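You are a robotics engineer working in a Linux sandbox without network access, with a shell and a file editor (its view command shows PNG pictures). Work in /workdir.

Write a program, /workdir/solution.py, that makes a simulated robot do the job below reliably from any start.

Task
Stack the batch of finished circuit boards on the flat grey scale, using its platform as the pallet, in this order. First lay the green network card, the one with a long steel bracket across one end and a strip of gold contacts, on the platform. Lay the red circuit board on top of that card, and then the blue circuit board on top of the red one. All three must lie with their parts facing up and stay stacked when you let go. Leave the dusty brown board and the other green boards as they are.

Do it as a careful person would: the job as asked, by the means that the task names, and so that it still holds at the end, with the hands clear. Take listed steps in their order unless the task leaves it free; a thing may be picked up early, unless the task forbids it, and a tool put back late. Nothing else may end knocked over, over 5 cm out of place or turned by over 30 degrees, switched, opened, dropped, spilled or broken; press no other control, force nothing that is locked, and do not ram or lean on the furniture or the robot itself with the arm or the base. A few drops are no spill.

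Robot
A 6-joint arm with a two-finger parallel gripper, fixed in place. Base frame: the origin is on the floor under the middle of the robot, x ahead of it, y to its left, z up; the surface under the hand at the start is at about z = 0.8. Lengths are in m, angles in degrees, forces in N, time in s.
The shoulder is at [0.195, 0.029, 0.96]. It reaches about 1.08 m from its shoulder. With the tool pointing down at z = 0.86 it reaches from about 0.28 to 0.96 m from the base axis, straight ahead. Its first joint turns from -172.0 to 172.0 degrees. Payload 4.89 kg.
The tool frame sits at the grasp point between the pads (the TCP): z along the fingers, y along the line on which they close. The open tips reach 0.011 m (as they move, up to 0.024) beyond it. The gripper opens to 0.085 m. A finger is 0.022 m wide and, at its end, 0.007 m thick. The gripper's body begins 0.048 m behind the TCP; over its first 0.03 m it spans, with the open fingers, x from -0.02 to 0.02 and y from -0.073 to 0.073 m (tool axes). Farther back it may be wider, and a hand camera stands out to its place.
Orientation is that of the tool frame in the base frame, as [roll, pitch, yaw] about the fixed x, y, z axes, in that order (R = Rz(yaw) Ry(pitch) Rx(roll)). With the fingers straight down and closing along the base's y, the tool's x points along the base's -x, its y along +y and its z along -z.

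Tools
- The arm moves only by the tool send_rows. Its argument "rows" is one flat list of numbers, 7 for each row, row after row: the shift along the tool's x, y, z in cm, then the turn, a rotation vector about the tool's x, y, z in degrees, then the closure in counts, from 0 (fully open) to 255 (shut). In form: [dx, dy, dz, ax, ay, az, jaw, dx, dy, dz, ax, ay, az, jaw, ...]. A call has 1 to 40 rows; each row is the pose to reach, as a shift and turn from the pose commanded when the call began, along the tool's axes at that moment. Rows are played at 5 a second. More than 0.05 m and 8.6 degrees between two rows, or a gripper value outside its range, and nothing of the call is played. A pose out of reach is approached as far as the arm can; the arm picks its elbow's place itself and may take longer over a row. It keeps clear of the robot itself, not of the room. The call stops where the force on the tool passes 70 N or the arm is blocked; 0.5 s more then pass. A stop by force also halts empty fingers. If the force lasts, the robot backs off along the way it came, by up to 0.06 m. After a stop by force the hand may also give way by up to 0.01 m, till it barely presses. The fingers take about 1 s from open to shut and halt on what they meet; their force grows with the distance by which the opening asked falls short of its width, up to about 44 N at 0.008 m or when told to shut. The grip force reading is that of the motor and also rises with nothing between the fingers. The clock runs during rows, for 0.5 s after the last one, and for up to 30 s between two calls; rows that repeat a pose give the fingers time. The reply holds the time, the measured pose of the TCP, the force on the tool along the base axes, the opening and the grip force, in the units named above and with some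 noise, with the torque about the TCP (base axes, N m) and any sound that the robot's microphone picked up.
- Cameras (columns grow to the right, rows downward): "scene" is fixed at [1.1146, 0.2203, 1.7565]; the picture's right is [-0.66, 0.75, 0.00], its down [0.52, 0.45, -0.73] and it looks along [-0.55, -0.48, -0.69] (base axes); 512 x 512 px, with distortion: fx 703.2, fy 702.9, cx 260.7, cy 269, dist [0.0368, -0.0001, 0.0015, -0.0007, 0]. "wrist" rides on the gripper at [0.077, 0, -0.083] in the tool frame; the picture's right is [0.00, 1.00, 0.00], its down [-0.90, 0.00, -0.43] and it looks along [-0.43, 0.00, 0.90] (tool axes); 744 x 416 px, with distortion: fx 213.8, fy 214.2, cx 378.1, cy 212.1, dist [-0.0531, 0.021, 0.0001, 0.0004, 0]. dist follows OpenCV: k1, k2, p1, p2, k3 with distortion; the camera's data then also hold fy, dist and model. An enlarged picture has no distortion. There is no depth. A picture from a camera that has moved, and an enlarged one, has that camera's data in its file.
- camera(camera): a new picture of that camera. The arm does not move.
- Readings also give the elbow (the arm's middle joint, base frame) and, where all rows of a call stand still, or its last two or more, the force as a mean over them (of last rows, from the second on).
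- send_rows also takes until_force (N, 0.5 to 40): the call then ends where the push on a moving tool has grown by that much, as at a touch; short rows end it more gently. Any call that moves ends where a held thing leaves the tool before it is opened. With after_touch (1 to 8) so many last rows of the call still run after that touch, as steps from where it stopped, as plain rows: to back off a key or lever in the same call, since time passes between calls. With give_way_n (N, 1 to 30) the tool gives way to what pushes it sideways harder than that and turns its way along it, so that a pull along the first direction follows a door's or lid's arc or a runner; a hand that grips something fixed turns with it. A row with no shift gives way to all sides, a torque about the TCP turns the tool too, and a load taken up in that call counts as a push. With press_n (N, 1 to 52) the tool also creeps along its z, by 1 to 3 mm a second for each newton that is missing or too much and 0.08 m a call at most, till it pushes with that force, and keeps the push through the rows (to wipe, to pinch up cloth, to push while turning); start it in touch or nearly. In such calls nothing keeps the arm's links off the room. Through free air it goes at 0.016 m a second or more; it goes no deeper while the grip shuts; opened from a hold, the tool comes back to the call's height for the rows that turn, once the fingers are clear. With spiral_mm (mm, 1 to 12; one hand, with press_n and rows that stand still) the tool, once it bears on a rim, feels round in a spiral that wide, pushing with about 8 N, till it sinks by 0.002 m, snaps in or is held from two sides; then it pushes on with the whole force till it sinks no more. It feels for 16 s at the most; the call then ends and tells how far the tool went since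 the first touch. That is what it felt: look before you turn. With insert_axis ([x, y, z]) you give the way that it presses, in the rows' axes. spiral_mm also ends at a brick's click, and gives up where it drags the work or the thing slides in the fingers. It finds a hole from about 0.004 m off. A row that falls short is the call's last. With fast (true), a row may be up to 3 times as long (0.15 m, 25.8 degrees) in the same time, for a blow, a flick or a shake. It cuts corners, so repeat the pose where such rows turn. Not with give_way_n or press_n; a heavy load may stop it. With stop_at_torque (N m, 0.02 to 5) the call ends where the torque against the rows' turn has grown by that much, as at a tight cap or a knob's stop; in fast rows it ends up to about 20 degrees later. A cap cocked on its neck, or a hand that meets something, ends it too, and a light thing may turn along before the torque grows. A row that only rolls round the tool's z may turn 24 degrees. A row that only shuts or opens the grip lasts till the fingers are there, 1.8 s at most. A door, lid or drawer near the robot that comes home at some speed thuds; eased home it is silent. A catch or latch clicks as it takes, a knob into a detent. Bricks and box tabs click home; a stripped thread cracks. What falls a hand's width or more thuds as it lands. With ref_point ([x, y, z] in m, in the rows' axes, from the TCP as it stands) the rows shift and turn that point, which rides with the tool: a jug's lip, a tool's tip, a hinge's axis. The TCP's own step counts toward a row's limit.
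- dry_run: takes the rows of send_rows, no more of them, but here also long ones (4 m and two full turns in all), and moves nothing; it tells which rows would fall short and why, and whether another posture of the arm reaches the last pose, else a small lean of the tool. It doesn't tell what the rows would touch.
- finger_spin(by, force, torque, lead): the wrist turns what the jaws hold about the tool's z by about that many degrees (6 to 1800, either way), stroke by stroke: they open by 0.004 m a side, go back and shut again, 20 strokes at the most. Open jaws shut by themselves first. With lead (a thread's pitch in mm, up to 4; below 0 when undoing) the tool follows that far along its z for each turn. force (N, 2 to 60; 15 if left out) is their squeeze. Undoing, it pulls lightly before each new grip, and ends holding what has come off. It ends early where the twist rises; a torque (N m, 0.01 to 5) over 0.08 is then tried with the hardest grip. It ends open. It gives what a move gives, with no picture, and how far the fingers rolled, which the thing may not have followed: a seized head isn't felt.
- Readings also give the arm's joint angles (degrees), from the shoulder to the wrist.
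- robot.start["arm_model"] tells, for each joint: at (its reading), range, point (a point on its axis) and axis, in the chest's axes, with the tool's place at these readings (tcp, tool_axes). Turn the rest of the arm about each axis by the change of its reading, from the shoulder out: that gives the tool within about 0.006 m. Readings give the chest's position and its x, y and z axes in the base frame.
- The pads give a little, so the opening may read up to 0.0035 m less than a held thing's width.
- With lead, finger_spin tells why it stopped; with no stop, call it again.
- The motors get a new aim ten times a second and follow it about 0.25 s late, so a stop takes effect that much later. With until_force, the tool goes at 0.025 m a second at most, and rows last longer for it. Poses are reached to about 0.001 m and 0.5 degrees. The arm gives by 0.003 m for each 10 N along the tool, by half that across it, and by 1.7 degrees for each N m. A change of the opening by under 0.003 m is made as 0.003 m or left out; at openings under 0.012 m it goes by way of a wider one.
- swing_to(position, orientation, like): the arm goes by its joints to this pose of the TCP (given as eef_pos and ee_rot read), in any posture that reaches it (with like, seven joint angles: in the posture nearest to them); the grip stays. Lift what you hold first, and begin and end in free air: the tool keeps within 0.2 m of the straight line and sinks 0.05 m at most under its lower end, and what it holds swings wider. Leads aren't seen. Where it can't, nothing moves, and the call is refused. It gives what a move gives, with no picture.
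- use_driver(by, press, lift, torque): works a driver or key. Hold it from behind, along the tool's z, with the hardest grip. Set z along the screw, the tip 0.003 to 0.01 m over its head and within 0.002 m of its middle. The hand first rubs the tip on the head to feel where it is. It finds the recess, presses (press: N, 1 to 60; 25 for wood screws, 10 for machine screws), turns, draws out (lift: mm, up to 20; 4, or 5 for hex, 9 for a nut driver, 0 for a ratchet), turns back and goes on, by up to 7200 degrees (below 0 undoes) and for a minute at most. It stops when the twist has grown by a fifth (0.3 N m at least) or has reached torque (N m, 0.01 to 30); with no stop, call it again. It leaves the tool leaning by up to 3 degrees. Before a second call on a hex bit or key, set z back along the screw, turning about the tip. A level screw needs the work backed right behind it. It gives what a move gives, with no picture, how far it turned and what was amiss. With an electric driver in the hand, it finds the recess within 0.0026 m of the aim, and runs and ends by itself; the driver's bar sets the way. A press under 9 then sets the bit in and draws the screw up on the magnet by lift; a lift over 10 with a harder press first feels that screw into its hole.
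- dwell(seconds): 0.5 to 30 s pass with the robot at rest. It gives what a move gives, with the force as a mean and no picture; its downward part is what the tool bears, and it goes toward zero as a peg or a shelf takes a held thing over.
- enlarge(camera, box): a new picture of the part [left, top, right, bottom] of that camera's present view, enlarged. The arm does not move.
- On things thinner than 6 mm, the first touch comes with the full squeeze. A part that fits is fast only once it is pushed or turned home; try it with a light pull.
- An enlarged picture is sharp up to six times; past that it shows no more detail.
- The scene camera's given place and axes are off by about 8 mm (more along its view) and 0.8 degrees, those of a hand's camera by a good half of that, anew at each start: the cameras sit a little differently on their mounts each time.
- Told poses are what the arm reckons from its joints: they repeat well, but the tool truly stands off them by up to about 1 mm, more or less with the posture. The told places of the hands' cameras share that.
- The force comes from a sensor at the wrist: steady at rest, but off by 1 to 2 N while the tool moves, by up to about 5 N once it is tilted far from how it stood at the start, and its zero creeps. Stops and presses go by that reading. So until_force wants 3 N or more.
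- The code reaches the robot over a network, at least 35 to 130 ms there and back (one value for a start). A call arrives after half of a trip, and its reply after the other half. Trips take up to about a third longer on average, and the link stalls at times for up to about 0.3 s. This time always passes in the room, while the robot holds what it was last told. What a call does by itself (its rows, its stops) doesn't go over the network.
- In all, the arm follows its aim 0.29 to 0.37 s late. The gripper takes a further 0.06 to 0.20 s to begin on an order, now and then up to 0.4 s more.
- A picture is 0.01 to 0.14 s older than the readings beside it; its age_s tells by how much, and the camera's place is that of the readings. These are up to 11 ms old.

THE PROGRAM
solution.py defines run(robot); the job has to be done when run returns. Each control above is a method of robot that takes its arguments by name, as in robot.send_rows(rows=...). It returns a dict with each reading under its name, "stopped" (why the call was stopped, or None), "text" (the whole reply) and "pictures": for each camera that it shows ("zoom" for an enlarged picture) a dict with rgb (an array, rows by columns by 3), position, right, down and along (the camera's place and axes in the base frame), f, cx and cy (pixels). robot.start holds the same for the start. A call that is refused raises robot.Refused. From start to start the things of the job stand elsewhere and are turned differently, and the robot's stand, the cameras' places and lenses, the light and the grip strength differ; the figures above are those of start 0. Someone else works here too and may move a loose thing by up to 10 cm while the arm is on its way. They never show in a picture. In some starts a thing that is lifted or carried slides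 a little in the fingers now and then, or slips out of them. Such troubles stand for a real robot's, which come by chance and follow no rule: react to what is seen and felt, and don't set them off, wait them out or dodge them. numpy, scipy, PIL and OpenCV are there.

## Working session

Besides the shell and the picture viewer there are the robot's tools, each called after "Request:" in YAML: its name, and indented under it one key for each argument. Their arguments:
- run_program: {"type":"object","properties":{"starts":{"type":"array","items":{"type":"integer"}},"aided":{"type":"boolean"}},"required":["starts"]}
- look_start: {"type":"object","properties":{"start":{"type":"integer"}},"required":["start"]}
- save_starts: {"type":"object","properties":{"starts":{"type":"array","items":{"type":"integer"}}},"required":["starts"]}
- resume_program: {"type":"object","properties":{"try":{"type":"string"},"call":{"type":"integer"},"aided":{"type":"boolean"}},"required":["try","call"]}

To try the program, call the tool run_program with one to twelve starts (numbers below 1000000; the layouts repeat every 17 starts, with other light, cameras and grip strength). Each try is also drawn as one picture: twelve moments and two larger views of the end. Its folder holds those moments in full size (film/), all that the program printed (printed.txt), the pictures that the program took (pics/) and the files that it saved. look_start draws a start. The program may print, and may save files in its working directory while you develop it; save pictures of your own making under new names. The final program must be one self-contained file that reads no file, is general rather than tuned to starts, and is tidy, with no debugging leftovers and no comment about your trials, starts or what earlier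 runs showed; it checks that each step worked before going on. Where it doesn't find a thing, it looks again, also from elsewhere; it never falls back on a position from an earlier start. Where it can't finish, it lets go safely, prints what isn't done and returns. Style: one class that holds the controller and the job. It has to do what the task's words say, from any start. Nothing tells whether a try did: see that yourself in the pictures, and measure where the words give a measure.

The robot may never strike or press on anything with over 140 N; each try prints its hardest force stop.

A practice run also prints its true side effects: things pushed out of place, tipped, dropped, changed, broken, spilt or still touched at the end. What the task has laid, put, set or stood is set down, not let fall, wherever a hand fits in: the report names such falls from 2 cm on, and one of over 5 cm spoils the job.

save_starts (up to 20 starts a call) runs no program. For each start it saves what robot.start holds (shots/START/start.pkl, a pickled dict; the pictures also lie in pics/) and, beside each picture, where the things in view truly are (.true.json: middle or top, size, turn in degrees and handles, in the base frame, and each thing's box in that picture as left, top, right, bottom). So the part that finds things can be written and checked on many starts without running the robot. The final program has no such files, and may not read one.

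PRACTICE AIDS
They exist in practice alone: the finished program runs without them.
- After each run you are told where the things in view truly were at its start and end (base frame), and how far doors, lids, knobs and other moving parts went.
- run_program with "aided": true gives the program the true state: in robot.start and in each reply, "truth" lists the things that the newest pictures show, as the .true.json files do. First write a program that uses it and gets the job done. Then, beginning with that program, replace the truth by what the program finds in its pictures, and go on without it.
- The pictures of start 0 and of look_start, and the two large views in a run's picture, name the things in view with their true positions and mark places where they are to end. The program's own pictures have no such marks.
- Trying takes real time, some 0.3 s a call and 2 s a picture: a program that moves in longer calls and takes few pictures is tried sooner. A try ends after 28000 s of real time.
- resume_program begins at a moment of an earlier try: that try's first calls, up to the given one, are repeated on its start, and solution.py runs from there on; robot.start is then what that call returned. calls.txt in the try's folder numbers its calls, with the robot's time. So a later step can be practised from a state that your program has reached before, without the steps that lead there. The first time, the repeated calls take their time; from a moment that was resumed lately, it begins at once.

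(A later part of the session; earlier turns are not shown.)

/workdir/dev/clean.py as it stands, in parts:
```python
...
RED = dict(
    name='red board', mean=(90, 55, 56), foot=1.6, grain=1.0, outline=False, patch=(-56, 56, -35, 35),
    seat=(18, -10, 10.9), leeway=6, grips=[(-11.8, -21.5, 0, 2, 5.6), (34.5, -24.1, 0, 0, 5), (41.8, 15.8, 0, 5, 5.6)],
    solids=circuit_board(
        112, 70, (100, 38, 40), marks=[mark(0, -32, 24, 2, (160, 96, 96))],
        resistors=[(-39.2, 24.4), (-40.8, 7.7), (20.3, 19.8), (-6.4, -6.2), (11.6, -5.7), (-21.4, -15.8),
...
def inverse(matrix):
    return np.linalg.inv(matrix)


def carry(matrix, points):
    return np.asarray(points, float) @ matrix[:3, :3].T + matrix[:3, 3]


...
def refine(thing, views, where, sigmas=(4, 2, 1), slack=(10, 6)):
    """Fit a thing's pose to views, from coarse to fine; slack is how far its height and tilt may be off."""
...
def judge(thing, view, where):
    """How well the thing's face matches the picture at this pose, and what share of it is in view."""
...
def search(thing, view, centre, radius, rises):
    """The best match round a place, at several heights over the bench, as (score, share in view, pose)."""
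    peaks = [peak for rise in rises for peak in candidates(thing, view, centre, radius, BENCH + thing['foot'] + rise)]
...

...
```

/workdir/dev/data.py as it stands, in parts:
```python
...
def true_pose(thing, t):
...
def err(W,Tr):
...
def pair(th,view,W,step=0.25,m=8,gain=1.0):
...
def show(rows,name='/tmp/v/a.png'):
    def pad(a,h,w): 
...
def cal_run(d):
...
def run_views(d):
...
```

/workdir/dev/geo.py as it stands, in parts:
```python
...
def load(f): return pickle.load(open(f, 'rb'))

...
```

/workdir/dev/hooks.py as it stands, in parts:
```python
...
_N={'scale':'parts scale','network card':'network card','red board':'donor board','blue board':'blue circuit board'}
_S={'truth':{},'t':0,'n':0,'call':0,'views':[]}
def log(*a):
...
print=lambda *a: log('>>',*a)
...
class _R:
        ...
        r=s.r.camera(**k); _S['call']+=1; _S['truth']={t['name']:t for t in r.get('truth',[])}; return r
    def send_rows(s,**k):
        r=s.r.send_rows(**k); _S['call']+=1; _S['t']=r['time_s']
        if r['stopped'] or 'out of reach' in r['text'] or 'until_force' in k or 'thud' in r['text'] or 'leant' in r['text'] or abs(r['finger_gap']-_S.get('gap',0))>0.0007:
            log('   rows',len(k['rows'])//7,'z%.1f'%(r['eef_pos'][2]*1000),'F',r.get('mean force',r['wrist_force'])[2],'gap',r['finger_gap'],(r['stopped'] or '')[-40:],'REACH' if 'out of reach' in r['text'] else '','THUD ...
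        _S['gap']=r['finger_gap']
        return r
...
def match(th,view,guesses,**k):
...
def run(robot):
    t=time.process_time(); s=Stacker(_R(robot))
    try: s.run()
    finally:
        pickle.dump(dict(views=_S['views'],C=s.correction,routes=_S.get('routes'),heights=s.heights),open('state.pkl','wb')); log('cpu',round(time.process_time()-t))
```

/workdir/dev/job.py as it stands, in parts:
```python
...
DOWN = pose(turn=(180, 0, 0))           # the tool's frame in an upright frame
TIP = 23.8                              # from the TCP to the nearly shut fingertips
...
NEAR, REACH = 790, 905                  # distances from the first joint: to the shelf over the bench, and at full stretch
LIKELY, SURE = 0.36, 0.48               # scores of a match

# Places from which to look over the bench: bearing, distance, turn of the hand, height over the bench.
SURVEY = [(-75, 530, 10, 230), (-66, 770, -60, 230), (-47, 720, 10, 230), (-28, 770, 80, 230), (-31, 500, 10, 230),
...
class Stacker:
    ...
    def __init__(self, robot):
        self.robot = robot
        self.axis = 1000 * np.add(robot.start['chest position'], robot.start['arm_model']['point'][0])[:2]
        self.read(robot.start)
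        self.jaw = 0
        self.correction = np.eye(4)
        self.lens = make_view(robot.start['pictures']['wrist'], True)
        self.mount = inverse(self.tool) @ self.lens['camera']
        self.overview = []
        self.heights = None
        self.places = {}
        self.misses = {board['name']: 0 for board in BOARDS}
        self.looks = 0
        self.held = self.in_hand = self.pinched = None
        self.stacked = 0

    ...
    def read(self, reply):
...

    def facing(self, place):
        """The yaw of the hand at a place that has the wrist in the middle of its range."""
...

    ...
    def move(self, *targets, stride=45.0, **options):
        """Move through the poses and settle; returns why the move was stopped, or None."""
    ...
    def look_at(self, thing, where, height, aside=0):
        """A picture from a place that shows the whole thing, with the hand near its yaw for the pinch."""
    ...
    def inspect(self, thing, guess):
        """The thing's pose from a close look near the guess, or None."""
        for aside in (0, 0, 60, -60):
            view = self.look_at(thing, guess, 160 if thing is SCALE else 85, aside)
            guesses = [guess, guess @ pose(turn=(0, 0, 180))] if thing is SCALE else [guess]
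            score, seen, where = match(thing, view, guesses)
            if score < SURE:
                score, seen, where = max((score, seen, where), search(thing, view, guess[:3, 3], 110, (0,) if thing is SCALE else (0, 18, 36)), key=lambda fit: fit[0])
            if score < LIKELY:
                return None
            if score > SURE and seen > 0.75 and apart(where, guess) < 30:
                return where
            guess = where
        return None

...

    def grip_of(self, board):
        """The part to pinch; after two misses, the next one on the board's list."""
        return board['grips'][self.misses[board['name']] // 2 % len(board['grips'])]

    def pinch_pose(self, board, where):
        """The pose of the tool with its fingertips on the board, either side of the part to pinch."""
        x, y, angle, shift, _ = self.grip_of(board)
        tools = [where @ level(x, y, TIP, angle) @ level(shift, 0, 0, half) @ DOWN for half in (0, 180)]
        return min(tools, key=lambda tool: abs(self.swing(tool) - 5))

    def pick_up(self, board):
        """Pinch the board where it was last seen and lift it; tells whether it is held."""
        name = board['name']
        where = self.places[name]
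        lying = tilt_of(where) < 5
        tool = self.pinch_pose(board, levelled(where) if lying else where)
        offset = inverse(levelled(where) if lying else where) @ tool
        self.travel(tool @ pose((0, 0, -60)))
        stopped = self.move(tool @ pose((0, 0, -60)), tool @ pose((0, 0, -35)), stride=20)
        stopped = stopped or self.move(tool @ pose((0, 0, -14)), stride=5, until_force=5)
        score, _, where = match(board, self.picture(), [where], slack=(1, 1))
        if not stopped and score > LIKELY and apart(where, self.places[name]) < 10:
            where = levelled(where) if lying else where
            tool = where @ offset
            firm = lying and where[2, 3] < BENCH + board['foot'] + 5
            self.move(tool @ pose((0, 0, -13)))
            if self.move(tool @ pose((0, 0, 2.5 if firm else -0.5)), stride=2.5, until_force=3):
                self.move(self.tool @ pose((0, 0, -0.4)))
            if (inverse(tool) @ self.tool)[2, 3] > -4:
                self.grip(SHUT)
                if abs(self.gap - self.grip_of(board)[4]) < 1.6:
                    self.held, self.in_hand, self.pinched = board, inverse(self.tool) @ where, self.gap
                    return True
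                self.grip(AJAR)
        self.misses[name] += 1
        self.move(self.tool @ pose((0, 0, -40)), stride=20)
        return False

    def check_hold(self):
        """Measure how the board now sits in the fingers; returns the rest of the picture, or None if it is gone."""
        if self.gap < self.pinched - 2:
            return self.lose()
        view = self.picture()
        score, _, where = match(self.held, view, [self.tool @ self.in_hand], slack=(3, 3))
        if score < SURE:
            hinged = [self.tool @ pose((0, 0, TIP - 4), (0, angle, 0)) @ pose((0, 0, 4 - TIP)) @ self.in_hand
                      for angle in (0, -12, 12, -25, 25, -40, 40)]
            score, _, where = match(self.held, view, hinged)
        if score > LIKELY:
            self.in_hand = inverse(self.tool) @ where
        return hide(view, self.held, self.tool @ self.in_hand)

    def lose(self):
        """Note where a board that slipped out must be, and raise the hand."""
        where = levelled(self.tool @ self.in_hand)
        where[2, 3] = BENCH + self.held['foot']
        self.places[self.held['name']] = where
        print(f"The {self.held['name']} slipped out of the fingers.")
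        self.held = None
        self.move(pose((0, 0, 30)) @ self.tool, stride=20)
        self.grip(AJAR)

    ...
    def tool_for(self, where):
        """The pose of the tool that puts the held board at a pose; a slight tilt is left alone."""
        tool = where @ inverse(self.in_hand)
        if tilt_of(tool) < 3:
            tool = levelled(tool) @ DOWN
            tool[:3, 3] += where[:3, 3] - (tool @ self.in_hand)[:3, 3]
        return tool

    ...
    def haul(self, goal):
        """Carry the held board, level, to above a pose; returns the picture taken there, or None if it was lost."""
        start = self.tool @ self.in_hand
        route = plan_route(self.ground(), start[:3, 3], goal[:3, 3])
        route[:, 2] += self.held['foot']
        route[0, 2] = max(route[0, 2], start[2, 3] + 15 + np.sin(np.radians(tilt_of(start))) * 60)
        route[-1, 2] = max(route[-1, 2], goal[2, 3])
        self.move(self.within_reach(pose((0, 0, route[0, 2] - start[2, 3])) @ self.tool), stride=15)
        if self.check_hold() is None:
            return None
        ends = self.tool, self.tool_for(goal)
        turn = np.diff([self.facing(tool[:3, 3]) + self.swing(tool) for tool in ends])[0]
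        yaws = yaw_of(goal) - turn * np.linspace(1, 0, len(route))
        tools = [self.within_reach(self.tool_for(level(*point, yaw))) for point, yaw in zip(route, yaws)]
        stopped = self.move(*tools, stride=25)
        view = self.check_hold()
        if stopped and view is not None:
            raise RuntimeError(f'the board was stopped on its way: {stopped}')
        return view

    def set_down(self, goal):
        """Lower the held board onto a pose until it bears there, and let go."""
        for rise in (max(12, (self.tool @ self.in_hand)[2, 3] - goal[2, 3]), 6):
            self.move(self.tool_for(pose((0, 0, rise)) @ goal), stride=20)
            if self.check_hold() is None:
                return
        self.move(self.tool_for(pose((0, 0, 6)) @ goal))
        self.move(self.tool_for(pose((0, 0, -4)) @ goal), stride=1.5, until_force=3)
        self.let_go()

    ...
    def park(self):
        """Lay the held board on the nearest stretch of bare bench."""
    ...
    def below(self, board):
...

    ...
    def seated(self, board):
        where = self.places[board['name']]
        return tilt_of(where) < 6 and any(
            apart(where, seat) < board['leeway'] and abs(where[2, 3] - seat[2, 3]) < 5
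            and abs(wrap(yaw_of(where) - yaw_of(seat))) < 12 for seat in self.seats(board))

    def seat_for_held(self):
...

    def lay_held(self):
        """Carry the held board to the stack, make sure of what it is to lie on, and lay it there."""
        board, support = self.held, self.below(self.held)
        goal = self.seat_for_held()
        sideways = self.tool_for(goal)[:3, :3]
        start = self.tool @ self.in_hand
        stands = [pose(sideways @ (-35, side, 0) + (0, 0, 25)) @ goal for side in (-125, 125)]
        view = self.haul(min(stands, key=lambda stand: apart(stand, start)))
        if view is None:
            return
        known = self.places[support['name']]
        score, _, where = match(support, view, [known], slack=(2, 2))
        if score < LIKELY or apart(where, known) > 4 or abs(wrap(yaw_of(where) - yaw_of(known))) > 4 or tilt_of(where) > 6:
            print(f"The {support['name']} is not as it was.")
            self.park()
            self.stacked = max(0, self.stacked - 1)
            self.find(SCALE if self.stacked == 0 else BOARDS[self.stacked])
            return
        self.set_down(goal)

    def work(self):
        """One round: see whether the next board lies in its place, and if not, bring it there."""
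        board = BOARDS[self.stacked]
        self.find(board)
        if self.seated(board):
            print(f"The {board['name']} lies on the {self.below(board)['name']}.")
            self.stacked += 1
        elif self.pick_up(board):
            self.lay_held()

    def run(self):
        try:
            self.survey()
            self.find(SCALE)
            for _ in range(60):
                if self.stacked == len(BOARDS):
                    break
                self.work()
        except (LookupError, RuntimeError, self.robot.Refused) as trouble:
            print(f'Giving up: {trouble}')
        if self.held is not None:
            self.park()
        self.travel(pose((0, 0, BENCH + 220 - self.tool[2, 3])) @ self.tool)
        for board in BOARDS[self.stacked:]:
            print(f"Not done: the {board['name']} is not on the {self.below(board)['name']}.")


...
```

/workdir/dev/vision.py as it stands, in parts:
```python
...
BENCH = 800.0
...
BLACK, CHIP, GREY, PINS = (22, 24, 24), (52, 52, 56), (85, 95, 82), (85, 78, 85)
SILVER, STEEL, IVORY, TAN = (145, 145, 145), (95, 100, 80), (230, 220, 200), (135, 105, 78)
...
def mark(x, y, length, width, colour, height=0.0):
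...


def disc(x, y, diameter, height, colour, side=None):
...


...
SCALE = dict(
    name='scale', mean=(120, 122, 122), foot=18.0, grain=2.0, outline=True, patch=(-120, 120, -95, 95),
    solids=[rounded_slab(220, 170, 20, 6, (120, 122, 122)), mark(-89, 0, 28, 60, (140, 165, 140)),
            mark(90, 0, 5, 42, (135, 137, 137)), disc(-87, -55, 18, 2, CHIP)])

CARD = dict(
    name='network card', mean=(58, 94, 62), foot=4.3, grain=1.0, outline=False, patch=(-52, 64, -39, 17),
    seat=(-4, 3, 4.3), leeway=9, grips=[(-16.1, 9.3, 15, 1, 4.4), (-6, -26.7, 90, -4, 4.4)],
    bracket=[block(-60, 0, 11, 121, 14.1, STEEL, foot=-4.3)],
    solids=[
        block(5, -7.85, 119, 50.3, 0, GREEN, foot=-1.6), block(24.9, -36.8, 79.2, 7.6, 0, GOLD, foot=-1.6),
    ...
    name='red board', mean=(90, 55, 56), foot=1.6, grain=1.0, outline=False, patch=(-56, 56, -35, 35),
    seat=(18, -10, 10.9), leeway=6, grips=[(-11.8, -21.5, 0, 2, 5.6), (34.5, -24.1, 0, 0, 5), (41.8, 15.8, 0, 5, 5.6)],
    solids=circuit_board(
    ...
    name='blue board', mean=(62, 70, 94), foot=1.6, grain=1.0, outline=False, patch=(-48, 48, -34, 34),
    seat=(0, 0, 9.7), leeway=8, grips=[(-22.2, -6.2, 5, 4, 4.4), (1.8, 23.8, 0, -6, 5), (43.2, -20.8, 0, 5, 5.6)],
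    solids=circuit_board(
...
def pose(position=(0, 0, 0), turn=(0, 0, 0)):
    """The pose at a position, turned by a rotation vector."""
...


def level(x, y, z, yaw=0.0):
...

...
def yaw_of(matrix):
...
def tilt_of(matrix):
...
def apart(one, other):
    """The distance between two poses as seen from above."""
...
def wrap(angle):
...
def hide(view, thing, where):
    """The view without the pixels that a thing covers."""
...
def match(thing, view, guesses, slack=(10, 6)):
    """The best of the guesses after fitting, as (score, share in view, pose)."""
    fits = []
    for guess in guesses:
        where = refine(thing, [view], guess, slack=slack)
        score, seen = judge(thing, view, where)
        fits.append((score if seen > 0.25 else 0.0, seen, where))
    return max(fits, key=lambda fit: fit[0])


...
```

```bash
cd /workdir && python - <<'EOF'
v=open('dev/vision.py').read()
v=v.replace("grips=[(-16.1, 9.3, 15, 1, 4.4), (-6, -26.7, 90, -4, 4.4)]","grips=[(-16.1, 9.3, 40, 1, 4.4), (-6, -26.7, 85, -4, 4.4)]")
v=v.replace("(34.5, -24.1, 0, 0, 5), (41.8, 15.8, 0, 5, 5.6)]","(34.5, -24.1, 180, 0, 5), (41.8, 15.8, 180, -5, 5.6)]")
v=v.replace("(1.8, 23.8, 0, -6, 5), (43.2, -20.8, 0, 5, 5.6)]","(1.8, 23.8, 180, 6, 5), (43.2, -20.8, 180, -5, 5.6)]")
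open('dev/vision.py','w').write(v)
s=open('dev/job.py').read()
def rep(a,b):
    global s
    assert s.count(a)==1,(s.count(a),a); s=s.replace(a,b)
def body(start,end,new):
    global s
    a=s.index(start); b=s.index(end); s=s[:a]+new+s[b:]
rep("LIKELY, SURE = 0.36, 0.48               # scores of a match\n","LIKELY, SURE = 0.36, 0.48               # scores of a match\nFLAT = 7                                # a smaller tilt counts as none\n")
rep("        self.looks = 0\n","        self.doubted = None\n")
body("    def grip_of(self","    def pick_up(",'''    def grip_of(self, board):
        """The part to pinch; after three misses, the next one on the board's list."""
        return board['grips'][self.misses[board['name']] // 3 % len(board['grips'])]

    def pinch_pose(self, board, where):
        """The pose of the tool with its fingertips on the board, either side of the part to pinch."""
        x, y, angle, shift, _ = self.grip_of(board)
        swing = self.swing(where @ level(x, y, TIP, angle))
        return where @ level(x, y, TIP, angle - swing + np.clip(swing, -167, 167)) @ pose((shift, 0, 0)) @ DOWN

''')
rep("lying = tilt_of(where) < 5","lying = tilt_of(where) < FLAT")
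rep("if tilt_of(tool) < 3:","if tilt_of(tool) < FLAT:")
rep("return tilt_of(where) < 6 and any(","return tilt_of(where) < FLAT and any(")
rep("score > SURE and seen > 0.75 and","score > SURE and seen > 0.5 and")
rep('''            view = self.look_at(thing, guess, 160 if thing is SCALE else 85, aside)
''','''            view = self.look_at(thing, guess, 160 if thing is SCALE else 85, aside)
            if thing is SCALE and CARD['name'] in self.places:
                view = hide(view, CARD, self.places[CARD['name']])
''')
rep('''            hinged = [self.tool @ pose((0, 0, TIP - 4), (0, angle, 0)) @ pose((0, 0, 4 - TIP)) @ self.in_hand
                      for angle in (0, -12, 12, -25, 25, -40, 40)]
''','''            turns = [(0, angle, 0) for angle in (0, -12, 12, -25, 25, -40, 40)] + [(0, 0, -10), (0, 0, 10)]
            hinged = [self.tool @ pose((0, 0, TIP - 4), turn) @ pose((0, 0, 4 - TIP)) @ self.in_hand for turn in turns]
''')
rep('''        self.held = None
        self.move(pose((0, 0, 30))''','''        self.misses[self.held['name']] += 1
        self.held = None
        self.move(pose((0, 0, 30))''')
rep('''        ends = self.tool, self.tool_for(goal)
        turn = np.diff([self.facing(tool[:3, 3]) + self.swing(tool) for tool in ends])[0]
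        yaws = yaw_of(goal) - turn * np.linspace(1, 0, len(route))
''','''        turn = self.swing(self.tool_for(goal)) - self.swing(self.tool)
        facings = np.array([self.facing(point) for point in route])
        yaws = yaw_of(goal) + facings - facings[-1] - turn * np.linspace(1, 0, len(route))
''')
rep('''        stopped = self.move(*tools, stride=25)
''','''        stopped = self.move(*tools, stride=25)
        if stopped:
            self.move()
''')
rep('''        self.move(self.tool_for(pose((0, 0, -4)) @ goal), stride=1.5, until_force=3)
''','''        lowest = BENCH + self.held['foot'] - 5
        self.move(self.tool_for(pose((0, 0, lowest - goal[2, 3])) @ goal), stride=1.5, until_force=3)
''')
body("    def lay_held(self","    def work(",'''    def lay_on_scale(self):
        """Lay the held card on the platform, and see whether the scale still stands where it did."""
        goal = self.seat_for_held()
        if self.haul(pose((0, 0, 20)) @ goal) is not None:
            self.set_down(goal)
        known = self.places[SCALE['name']]
        where = self.inspect(SCALE, known)
        if where is not None and apart(where, known) > 8:
            self.places[SCALE['name']] = where

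    def lay_on_board(self):
        """Carry the held board to the side of the stack, make sure of its top board, and lay it there."""
        support = self.below(self.held)
        goal = self.seat_for_held()
        start = self.tool @ self.in_hand
        sideways = self.tool_for(goal)[:3, :3]
        stands = [pose(sideways @ (-35, side, 0) + (0, 0, 25)) @ goal for side in (-125, 125)]
        view = self.haul(min(stands, key=lambda stand: apart(stand, start)))
        if view is None:
            return
        known = self.places[support['name']]
        score, _, where = match(support, view, [known], slack=(2, 2))
        unmoved = score > LIKELY and apart(where, known) < 5 and abs(wrap(yaw_of(where) - yaw_of(known))) < 5
        if unmoved or self.doubted is support:
            self.set_down(goal)
            self.doubted = None
        else:
            print(f"The {support['name']} needs another look.")
            self.park()
            self.stacked -= 1
            self.doubted = support

''')
rep('''            self.lay_held()
''','''            (self.lay_on_scale if board is CARD else self.lay_on_board)()
''')
rep("for _ in range(60):","for _ in range(30):")
open('dev/job.py','w').write(s)
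h=open('dev/hooks.py').read()
h=h.replace("    def send_rows(s,**k):\n","    def send_rows(s,**k):\n        if _S['call']>_S['cap']: raise KeyboardInterrupt('dev cap')\n").replace("'call':0,","'call':0,'cap':260,")
h=h.replace("    try: s.run()\n","    try: s.run()\n    except KeyboardInterrupt: log('DEV CAP')\n")
open('dev/hooks.py','w').write(h)
EOF
dev/build; rm -rf runs/019_start0/pics/[3-9]??_* runs/019_start0/pics/????_*
```

```text
(no output)
```

Request:
run_program:
  starts: [0]
  aided: true

```text
start 0: the program ran to its end; ended at 255 s after 117 calls; force stops 0; side effects: none; picture: runs/020_start0/film.png
truly, at the start (base frame, m): network card middle [0.82, -0.385, 0.811], turned -137.0 degrees; parts scale pan top [0.494, -0.239, 0.818], turned -135.0 degrees; donor board middle [0.177, -0.592, 0.805], turned 74.0 degrees; blue circuit board middle [0.447, -0.721, 0.805], turned 131.0 degrees; parts scale tare button middle [0.381, -0.204, 0.819], slid to -0.0 (shut 0.0, open 0.002); cell contact slider middle [0.453, -0.537, 0.839], slid to 0.0 (shut 0.0, open 0.007); cell tester load key middle [0.431, -0.585, 0.828], slid to -0.0 (shut 0.0, open 0.002); parts scale middle [0.481, -0.226, 0.809], turned -135.0 degrees; cell tester middle [0.456, -0.576, 0.821], turned -135.0 degrees; aa battery middle [0.377, -0.627, 0.807], turned -45.0 degrees; aa battery middle [0.358, -0.647, 0.807], turned -45.0 degrees; aa battery middle [0.338, -0.667, 0.807], turned -45.0 degrees; blue wire middle [0.643, -0.404, 0.804]; red wire middle [0.646, -0.388, 0.803]; black wire middle [0.65, -0.414, 0.808]; orange wire middle [0.652, -0.392, 0.805]
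truly, at the end (base frame, m): network card middle [0.492, -0.245, 0.827], turned 45.0 degrees; parts scale pan top [0.494, -0.239, 0.818], turned -135.0 degrees; donor board middle [0.486, -0.224, 0.836], turned -45.0 degrees; blue circuit board middle [0.485, -0.224, 0.846], turned 135.0 degrees; parts scale middle [0.481, -0.226, 0.809], turned -135.0 degrees; parts scale tare button middle [0.381, -0.204, 0.819], slid to -0.0 (shut 0.0, open 0.002); tin signal modulator middle [0.661, -0.368, 0.813], turned -143.0 degrees; red wire middle [0.646, -0.388, 0.803]; 20-pin memory chip marked 006 middle [0.71, -0.285, 0.805], turned -147.0 degrees; orange wire middle [0.652, -0.392, 0.805]; blue wire middle [0.643, -0.404, 0.804]; 20-pin memory chip marked 005 middle [0.717, -0.293, 0.805], turned -157.0 degrees; black wire middle [0.657, -0.405, 0.807]; black wire middle [0.65, -0.414, 0.808]; 16-pin memory chip middle [0.724, -0.306, 0.805], turned -143.0 degrees; slot cover middle [0.72, -0.336, 0.805], turned -104.0 degrees
truly, parts that move: parts scale tare button slides from 0 (shut) to 2 (open) mm: -0 at the start, -0 to -0 on the way, -0 at the end; cell contact slider slides from 0 (shut) to 7 (open) mm: 0 at the start, 0 to 0 on the way, 0 at the end; cell tester load key slides from 0 (shut) to 2 (open) mm: -0 at the start, -0 to -0 on the way, -0 at the end; board preheater power switch slides from 0 (shut) to 12 (open) mm: 0 at the start, 0 to 0 on the way, 0 at the end; sprung cell contact slides from 0 (shut) to 4 (open) mm: -0 at the start, -0 to -0 on the way, -0 at the end; fume fan power switch slides from 0 (shut) to 12 (open) mm: 0 at the start, 0 to 0 on the way, 0 at the end; fan rotor turns from 0 (shut) to 360 (open) degrees: -0 at the start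, -0 to -0 on the way, -0 at the end
```

```bash
cd /workdir && cat runs/020_start0/log.txt | cut -c1-170 | grep -v "v[0-9] \|v1[13] " | head -120
```

```text
  1.9 c1    rows 2 z1026.3 F -0.01 gap 0.0149    
 22.8 c13 cal [ 3.7  1.2 -4.8] [-0.5  -0.22 -0.31] 1840
 22.8 c13 find scale
 43.7 c15    match scal v15 2 0.80 1.00 (479.7 -225.1 817.5 y-45.0 t0.8) dT(-1.3 0.9 y0.0; z809 t0)
 43.7 c15 find network card
 67.6 c18    match netw v18 1 0.80 1.00 (819.3 -385.2 805.4 y-47.3 t3.3) dT(-0.7 -0.2 y-0.3; z811 t0)
 67.6 c18 pick_up network card
 73.4 c21    rows 7 z843.1 F 0.51 gap 0.0149    
 73.4 c22    match netw v22 1 0.86 0.53 (819.4 -384.9 804.7 y-47.8 t3.5) dT(-0.6 0.1 y-0.8; z811 t0)
 77.3 c24    rows 9 z829.5 F 1.3 gap 0.0149 row's line, as far along as the tool got   
 80.3 c26    rows 2 z829.6 F 0.65 gap 0.004    
 80.3 c26 haul (493.1 -242.8 841.8 y135.0 t0.0)
 80.3 c26    route [[819, -384, 846], [760, -299, 846], [700, -220, 846], [633, -166, 840], [555, -180, 839], [493, -242, 839]]
 82.2 c28    match netw v28 1 0.84 0.48 (819.0 -384.4 849.0 y-47.4 t2.5) dT(-1.0 -0.4 y-0.4; z857 t0)
 82.2 c28    hand change [-0.5 -0.  -1.6] [-2.4 -0.8  0.4]
 90.7 c31    match netw v31 1 0.83 0.49 (493.4 -241.4 843.9 y135.6 t3.3) dT(1.4 2.6 y-0.4; z852 t0)
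 90.7 c31    hand change [ 1.1 -1.8 -0.4] [-0.9  1.4  0.7]
 90.7 c31 set_down (493.1 -242.8 821.8 y135.0 t0.0)
 92.3 c33    match netw v33 1 0.83 0.49 (493.5 -242.6 843.6 y135.2 t3.7) dT(1.5 2.4 y0.2; z851 t0)
 92.3 c33    hand change [ 0.1 -0.2  0.1] [-0.3  0.2  0.1]
 93.9 c35    match netw v35 1 0.83 0.49 (493.1 -242.5 828.0 y134.7 t4.2) dT(1.1 2.5 y-0.3; z836 t1)
 93.9 c35    hand change [-0.3  0.1 -0.3] [-0.1  0.   0. ]
 97.7 c37    rows 21 z846.4 F 1.2 gap 0.004 row's line, as far along as the tool got   
 99.0 c38    rows 2 z846.3 F 0.72 gap 0.0149    
103.0 c41    match scal v41 2 0.82 0.55 (480.8 -225.3 817.5 y135.0 t0.2) dT(-0.2 0.7 y-180.0; z809 t0)
103.0 c41 find network card
105.8 c43    match netw v43 1 0.77 1.00 (491.9 -243.2 821.7 y135.0 t5.2) dT(-0.1 1.8 y-0.0; z827 t0)
105.8 c43 >> The network card lies on the scale.
105.8 c43 find red board
127.7 c45    match red  v45 1 0.72 1.00 (177.1 -591.2 802.2 y74.7 t1.5) dT(0.1 0.8 y0.7; z805 t0)
127.7 c45 pick_up red board
133.7 c48    rows 7 z839.9 F 0.88 gap 0.0149    
133.7 c49    match red  v49 1 -0.01 0.49 (175.9 -603.3 802.9 y80.7 t1.5) dT(-1.1 -11.3 y6.7; z805 t0)
135.8 c50 find red board
137.5 c52    match red  v52 1 0.71 1.00 (177.3 -590.9 802.1 y74.7 t2.0) dT(0.3 1.1 y0.7; z805 t0)
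137.5 c52 pick_up red board
143.6 c55    rows 7 z839.5 F 0.56 gap 0.0149    
143.6 c56    match red  v56 1 -0.02 0.48 (176.0 -603.1 802.9 y81.3 t1.9) dT(-1.0 -11.1 y7.3; z805 t0)
145.8 c57 find red board
147.5 c59    match red  v59 1 0.72 1.00 (177.1 -591.0 801.9 y74.7 t0.7) dT(0.1 1.0 y0.7; z805 t0)
147.5 c59 pick_up red board
153.4 c62    rows 7 z840.2 F 0.8 gap 0.0149    
153.4 c63    match red  v63 1 -0.02 0.48 (174.3 -603.9 802.4 y79.1 t0.7) dT(-2.7 -11.9 y5.1; z805 t0)
155.7 c64 find red board
161.5 c67    match red  v67 1 0.83 1.00 (177.2 -590.8 802.8 y74.6 t3.3) dT(0.2 1.2 y0.6; z805 t0)
161.5 c67 pick_up red board
167.8 c70    rows 7 z840.2 F 0.82 gap 0.0149    
167.8 c71    match red  v71 1 0.83 0.82 (177.4 -590.8 802.5 y74.6 t1.6) dT(0.4 1.2 y0.6; z805 t0)
171.6 c73    rows 9 z825.9 F 0.9 gap 0.0149 row's line, as far along as the tool got   
174.4 c75    rows 2 z825.8 F 0.5 gap 0.0048    
174.4 c75 haul (423.1 -336.8 857.6 y-45.0 t0.0)
174.4 c75    route [[177, -590, 830], [230, -540, 830], [280, -483, 830], [330, -430, 830], [380, -379, 845]]
175.9 c77    match red  v77 1 0.83 0.76 (177.8 -590.7 831.6 y75.0 t0.4) dT(-0.2 1.3 y0.0; z834 t0)
175.9 c77    hand change [-0.2 -0.5  0. ] [0.4 0.1 0.4]
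182.9 c80    match red  v80 1 0.81 0.76 (422.7 -335.8 871.1 y-45.1 t0.7) dT(-0.3 0.2 y-0.1; z874 t0)
182.9 c80    hand change [-1.5  0.7 -0.6] [-0.   0.1 -0.1]
182.9 c80    match netw v80 1 0.78 1.00 (492.2 -243.1 821.6 y134.1 t3.2) dT(0.2 1.9 y-0.9; z827 t0)
182.9 c80 set_down (486.2 -223.4 832.6 y-45.0 t0.0)
185.9 c82    match red  v82 1 0.81 0.76 (485.9 -222.9 870.9 y-45.1 t0.7) dT(-0.1 0.1 y-0.1; z874 t0)
185.9 c82    hand change [ 0.1  0.2 -0. ] [ 0.1 -0.2 -0. ]
187.7 c84    match red  v84 1 0.82 0.76 (486.6 -223.6 838.5 y-45.1 t0.6) dT(0.6 0.4 y-0.1; z841 t0)
187.7 c84    hand change [0.1 0.2 0.1] [-0.  -0.1 -0. ]
190.9 c86    rows 21 z857.6 F 0.8 gap 0.0048 row's line, as far along as the tool got   
192.4 c87    rows 2 z857.6 F 0.62 gap 0.0149    
194.1 c88 find red board
195.6 c90    match red  v90 1 0.82 1.00 (485.5 -223.1 833.9 y-44.6 t2.1) dT(-0.5 0.9 y0.4; z836 t0)
195.6 c90 >> The red board lies on the network card.
195.6 c90 find blue board
214.4 c92    match blue v92 1 0.80 1.00 (447.0 -720.1 801.9 y131.2 t1.7) dT(0.0 0.9 y0.2; z805 t0)
214.4 c92 pick_up blue board
220.0 c95    rows 7 z839.8 F 0.61 gap 0.0149    
220.0 c96    match blue v96 1 0.77 0.64 (447.3 -720.5 801.3 y131.6 t1.8) dT(0.3 0.5 y0.6; z805 t0)
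223.7 c98    rows 9 z825.8 F 1.5 gap 0.0149 row's line, as far along as the tool got   
226.7 c100    rows 2 z825.9 F 1.19 gap 0.0044    
226.7 c100 haul (432.7 -341.6 868.6 y135.4 t0.0)
226.7 c100    route [[447, -720, 870], [347, -767, 846], [262, -682, 846], [272, -587, 833], [350, -432, 830], [432, -341, 870]]
228.8 c102    match blue v102 1 0.78 0.58 (448.2 -719.8 871.8 y131.4 t0.7) dT(0.2 0.2 y0.4; z876 t0)
228.8 c102    hand change [ 0.2 -1.  -0.1] [-0.3  0.6 -0.1]
239.8 c106    match blue v106 1 0.85 0.58 (432.3 -341.2 872.0 y134.7 t0.9) dT(0.3 0.8 y-0.3; z875 t0)
239.8 c106    hand change [ 0.5 -0.5  0.6] [ 1.  -0.8 -0.7]
239.8 c106    match red  v106 1 0.81 1.00 (485.4 -223.2 834.1 y-44.9 t0.7) dT(-0.6 0.8 y0.1; z836 t0)
239.8 c106 set_down (485.5 -223.1 843.6 y135.4 t0.0)
242.7 c108    match blue v108 1 0.86 0.58 (485.9 -223.0 872.5 y135.1 t1.0) dT(-0.1 0.0 y0.1; z876 t0)
242.7 c108    hand change [-0.   0.4  0.2] [-0.2 -0.2 -0.2]
244.5 c110    match blue v110 1 0.86 0.58 (486.1 -223.0 849.0 y135.5 t0.9) dT(0.1 1.0 y-0.5; z852 t0)
244.5 c110    hand change [-0.1 -0.5 -0.1] [-0.2 -0.  -0.1]
248.0 c112    rows 21 z867.0 F 1.2 gap 0.0044 row's line, as far along as the tool got   
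249.3 c113    rows 2 z867.0 F 0.91 gap 0.0149    
251.0 c114 find blue board
252.7 c116    match blue v116 1 0.83 1.00 (484.9 -223.1 843.9 y135.3 t0.4) dT(-0.1 0.9 y0.3; z846 t0)
252.7 c116 >> The blue board lies on the red board.
254.9 c117 cpu 78
```

View /workdir/runs/020_start0/film.png

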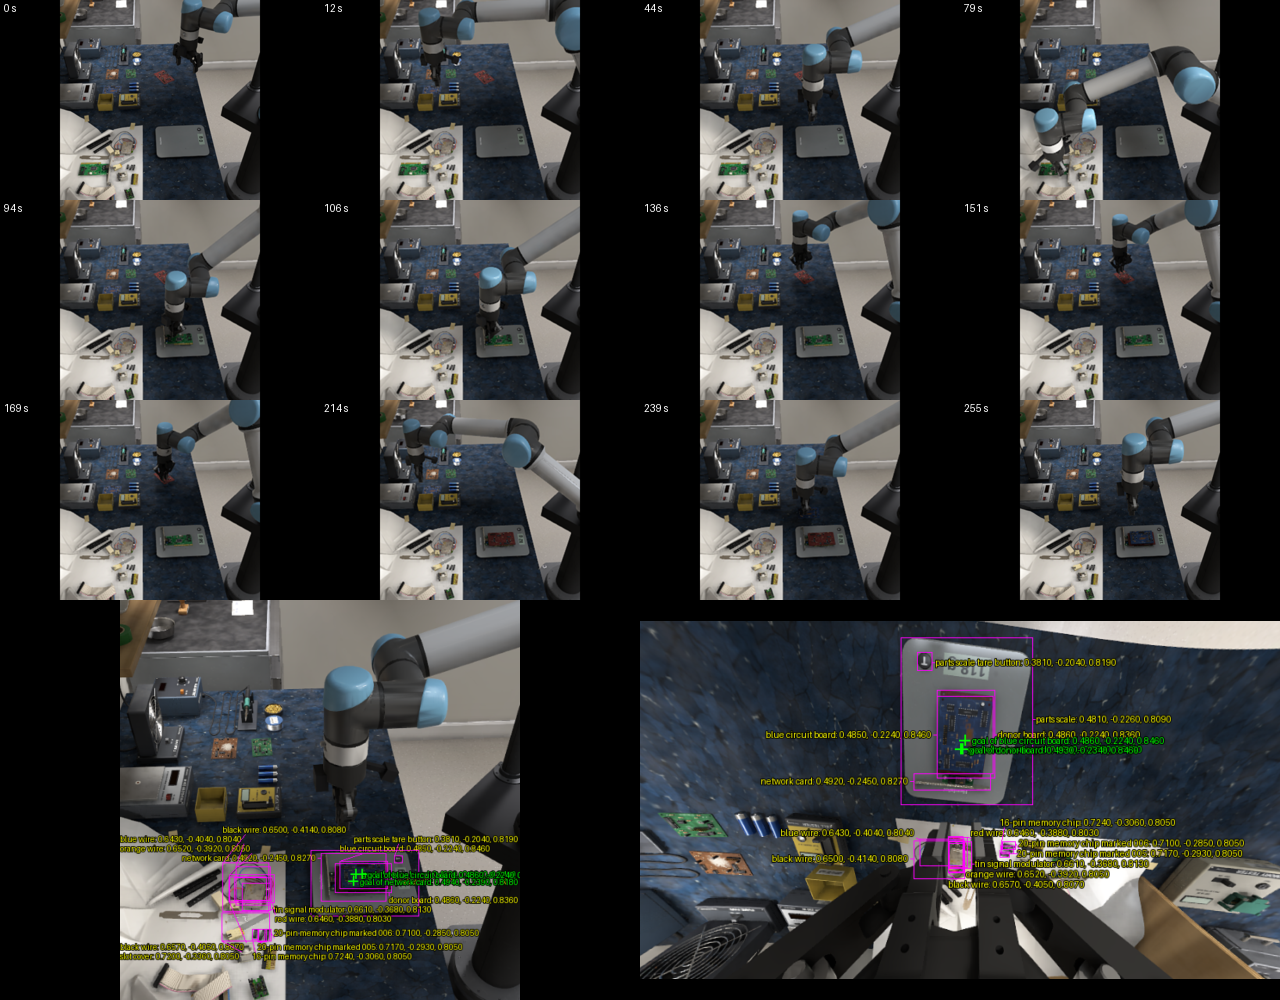

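```bash
cd /workdir && dev/py - <<'EOF'
from data import *
V,st=run_views('runs/020_start0')
T=true_pose(RED,V[49]['truth']['donor board'])
for sig in ((4,2,1),(2,1),(3,1.5,1),(1,)):
    W=refine(RED,[V[49]],T,sig,slack=(1,1)); print(sig,err(W,T),judge(RED,V[49],W))
print(judge(RED,V[49],T))
a,b=pair(RED,V[49],T,0.3)
show([[V[49]['rgb'],V[41]['rgb']],[a,b,V[116]['rgb'][:300,100:650]]],'/tmp/v/a.png')
EOF
```

```text
(4, 2, 1) [-10.6  -2.4   0.5   0.2  -0.1   6.9] (-0.013900218531489372, np.float64(0.4896045918367347))
(2, 1) [ 0.8  0.2 -0.4 -0.3  0.2  0.7] (0.5820139646530151, np.float64(0.6215880102040816))
(3, 1.5, 1) [ 0.8  0.2 -0.4 -0.3  0.2  0.7] (0.582017719745636, np.float64(0.6214923469387755))
(1,) [ 0.7  0.2 -0.3 -0.3  0.2  0.7] (0.582617461681366, np.float64(0.6202168367346939))
(0.5703915357589722, np.float64(0.6151147959183674))
```

View /tmp/v/a.png

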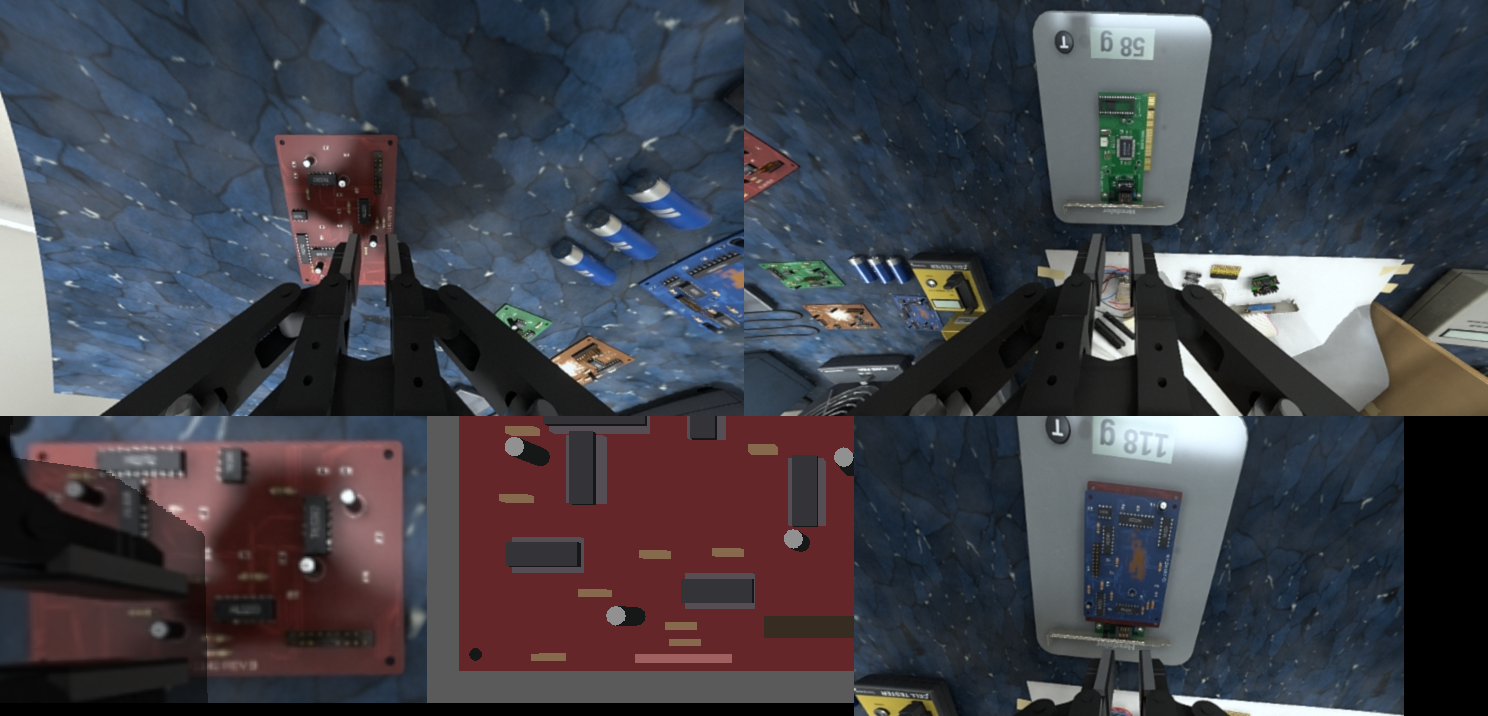

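```bash
cd /workdir && cat > /tmp/t.py <<'EOF'
from data import *
items=[]
V,st=run_views('runs/020_start0')
for i in (15,41): items.append((V[i],true_pose(SCALE,V[i]['truth']['parts scale'])))
for d in ('012_start8','013_start11','013_start13','013_start15','014_start9','014_start12'):
    views,T=cal_run('runs/'+d)
    Tr=true_pose(SCALE,T['parts scale'])
    vs=sorted(views,key=lambda v:np.linalg.norm(v['camera'][:3,3]-Tr[:3,3]))
    vs=[v for v in vs if judge(SCALE,v,Tr)[1]>0.9]
    items+= [(v,Tr) for v in vs[:2]]
pickle.dump(items,open('/tmp/scale_items.pkl','wb'))
rows=[]
for v,T in items:
    W=refine(SCALE,[v],T); F=refine(SCALE,[v],T@pose(turn=(0,0,180)))
    print(carry(inverse(T),v['camera'][:3,3]).round(),err(W,T),'%.2f %.2f'%(judge(SCALE,v,W)[0],judge(SCALE,v,F)[0]))
    rows.append(pair(SCALE,v,W,0.5)[0])
rows.append(pair(SCALE,v,W,0.5)[1])
show([rows[:5],rows[5:10],rows[10:15]])
EOF
dev/py /tmp/t.py
```

```text
[-31.   5. 247.] [-1.4 -0.2 -0.7  0.5 -0.4  0. ] 0.80 0.69
[-30.   3. 248.] [-1.1  0.2  0.5 -0.7 -0.3 -0. ] 0.50 0.47
[-49.  36. 292.] [-0.9  0.7 -0.4  0.2  0.   0.1] 0.86 0.71
[ 149. -232.  294.] [-0.3  0.6 -0.2  0.2 -0.1 -0.2] 0.89 0.76
[  96. -237.  304.] [-0.2  1.6 -1.   0.4 -0.2 -0.1] 0.89 0.79
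[ 143. -188.  294.] [-0.6  2.8 -2.1  0.4 -0.2 -0.1] 0.85 0.72
[-53.  32. 288.] [-1.4 -0.9 -0.2  0.1 -0.1  0.1] 0.86 0.71
[ 151. -238.  288.] [-0.5 -0.6 -0.1  0.1 -0.1 -0.4] 0.87 0.77
[ 13. -36. 243.] [-0.1 -1.2 -2.8  0.7 -1.   0.1] 0.68 0.60
[-32. -19. 243.] [-0.5 -1.4 -0.6 -0.2 -0.2  0.1] 0.80 0.72
[-31. -11. 229.] [ 0.8 -0.9 -0.6  0.3 -0.2 -0.1] 0.80 0.72
[  7. -34. 230.] [ 0.5 -0.7 -2.3  0.2 -1.1 -0.2] 0.72 0.63
```

View /tmp/v/a.png

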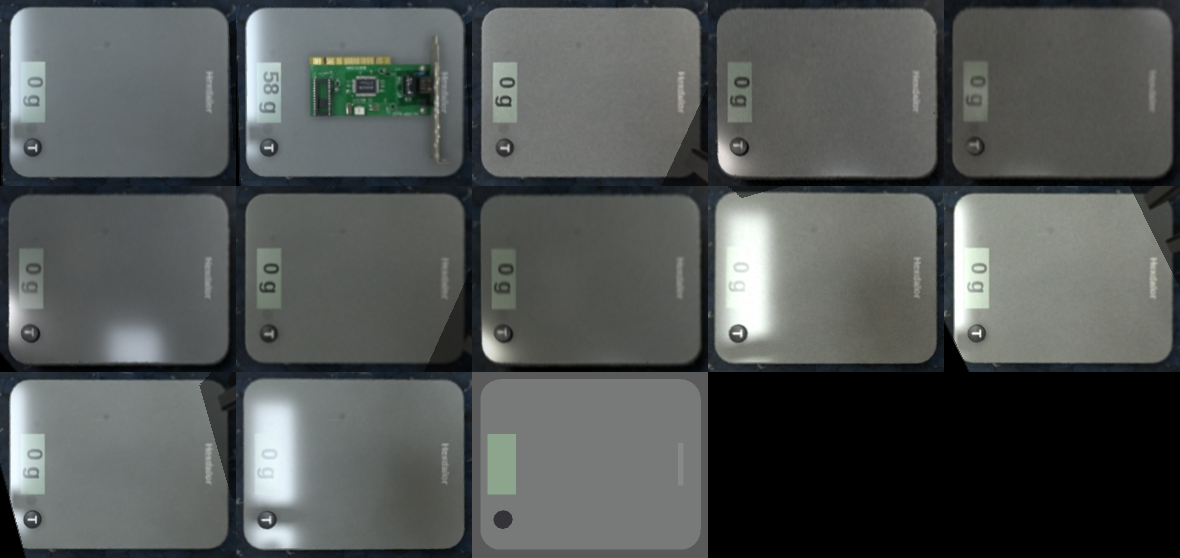

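```bash
cd /workdir && python - <<'EOF'
v=open('dev/vision.py').read()
def rep(a,b):
    global v
    assert v.count(a)==1,(v.count(a),a); v=v.replace(a,b)
rep('''mark(-89, 0, 28, 60, (140, 165, 140)),
            mark(90, 0, 5, 42, (135, 137, 137)), disc(-87, -55, 18, 2, CHIP)])''','''mark(-86.5, 0, 24, 60, (152, 168, 152)),
            mark(-85.5, 7, 14, 9, (95, 105, 95)), mark(-88, -9, 14, 9, (95, 105, 95)), mark(89, 0, 6, 42, (138, 140, 140)),
            disc(-87.5, -55, 18, 2, CHIP), mark(-86.5, -55, 9, 3, SILVER, 2)])''')
rep("grips=[(-11.8, -21.5, 0, 2, 5.6), (34.5, -24.1, 180, 0, 5), (41.8","grips=[(34.5, -24.1, 180, 0, 5), (-11.8, -21.5, 0, 2, 5.6), (41.8")
rep('''        where = refine(thing, [view], guess, slack=slack)
        score, seen = judge(thing, view, where)
        fits.append((score if seen > 0.25 else 0.0, seen, where))
''','''        for sigmas in ((2, 1), (4, 2, 1)):
            where = refine(thing, [view], guess, sigmas, slack)
            score, seen = judge(thing, view, where)
            fits.append((score if seen > 0.25 else 0.0, seen, where))
            if score > 0.6:
                break
''')
open('dev/vision.py','w').write(v)
EOF
cat > /tmp/t.py <<'EOF'
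from data import *
items=pickle.load(open('/tmp/scale_items.pkl','rb'))
for n,(v,T) in enumerate(items):
    if n==1: v=hide(v,CARD,level(492,-243,822,135))
    a=match(SCALE,v,[T@pose((3,-2,1))]); b=match(SCALE,v,[T@pose((3,-2,1),(0,0,180))])
    print(err(a[2],T),'%.2f %.2f'%(a[0],b[0]))
EOF
dev/py /tmp/t.py; dev/build
```

```text
[-0.8 -0.1 -2.1  0.  -0.7  0.1] 0.81 0.68
[-0.7  0.2 -1.2 -0.7 -0.5  0. ] 0.80 0.82
[-0.6  0.4 -2.3  0.3 -0.1  0.1] 0.93 0.68
[-0.5  0.5 -1.4  0.7 -0.1 -0.1] 0.92 0.76
[-0.6  2.2 -2.9  0.6 -0.  -0. ] 0.90 0.77
[-0.5  1.9 -2.3  0.7 -0.2 -0.1] 0.86 0.72
[-1.2 -1.2 -1.4  0.1 -0.3  0. ] 0.93 0.67
[-0.6 -0.8 -1.   0.5 -0.1 -0.3] 0.93 0.77
[-0.  -1.2 -3.1  0.7 -0.9  0.1] 0.68 0.58
[-0.2 -1.2 -0.5 -0.5 -0.5  0.1] 0.82 0.68
[ 0.6 -0.3 -0.1 -1.  -0.6  0. ] 0.79 0.65
[ 0.6 -0.6 -2.3  0.2 -1.1 -0.2] 0.73 0.60
```

```bash
cd /workdir && python - <<'EOF'
s=open('dev/job.py').read()
def rep(a,b):
    global s
    assert s.count(a)==1,(s.count(a),a); s=s.replace(a,b)
rep('''        if where is not None and apart(where, known) > 8:
            self.places[SCALE['name']] = where
''','''        if where is not None and apart(where, known) > 8:
            turn = wrap(2 * (yaw_of(where) - yaw_of(known))) / 2
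            self.places[SCALE['name']] = level(*where[:2, 3], known[2, 3], yaw_of(known) + turn)
''')
open('dev/job.py','w').write(s)
EOF
cat > dev/sum <<'EOF'
#!/usr/bin/env python
import sys,re,glob
for pat in sys.argv[1:]:
  for d in sorted(glob.glob('/workdir/runs/%s*'%pat)):
    print('==',d.split('/')[-1]); L=open(d+'/log.txt').read().splitlines(); gap=None
    for i,l in enumerate(L):
        m=re.search(r'match (\w+) +v(\d+) (\d+) (\S+) (\S+)',l); keep=False
        if m:
            sc=float(m[4]); e=re.search(r'dT\((\S+) (\S+) y(\S+);',l)
            big=e and (abs(float(e[1]))>3.5 or abs(float(e[2]))>3.5 or abs(float(e[3]))>2.5)
            keep=int(m[2])>13 and (sc<0.6 or (big and m[1]!='scal'))
            t=re.search(r' t(\d+)\)$',l)
            if t and int(t[1])>3 and int(m[2])>13: keep=True
        elif 'hand change' in l:
            keep=max(abs(float(x)) for x in re.findall(r'-?\d+\.\d*',l.split('change')[1]))>3
        elif re.search('>>|REACH|THUD|LEANT|blocked|park|CAP|cal |cpu|pick_up|left',l): keep=True
        elif 'rows' in l and 'line' not in l and len(l.split('gap')[1].split())>1: keep=True
        if keep: print(re.sub(r' +',' ',l)[:150])
EOF
chmod +x dev/sum; dev/build
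```

```text
(no output)
```

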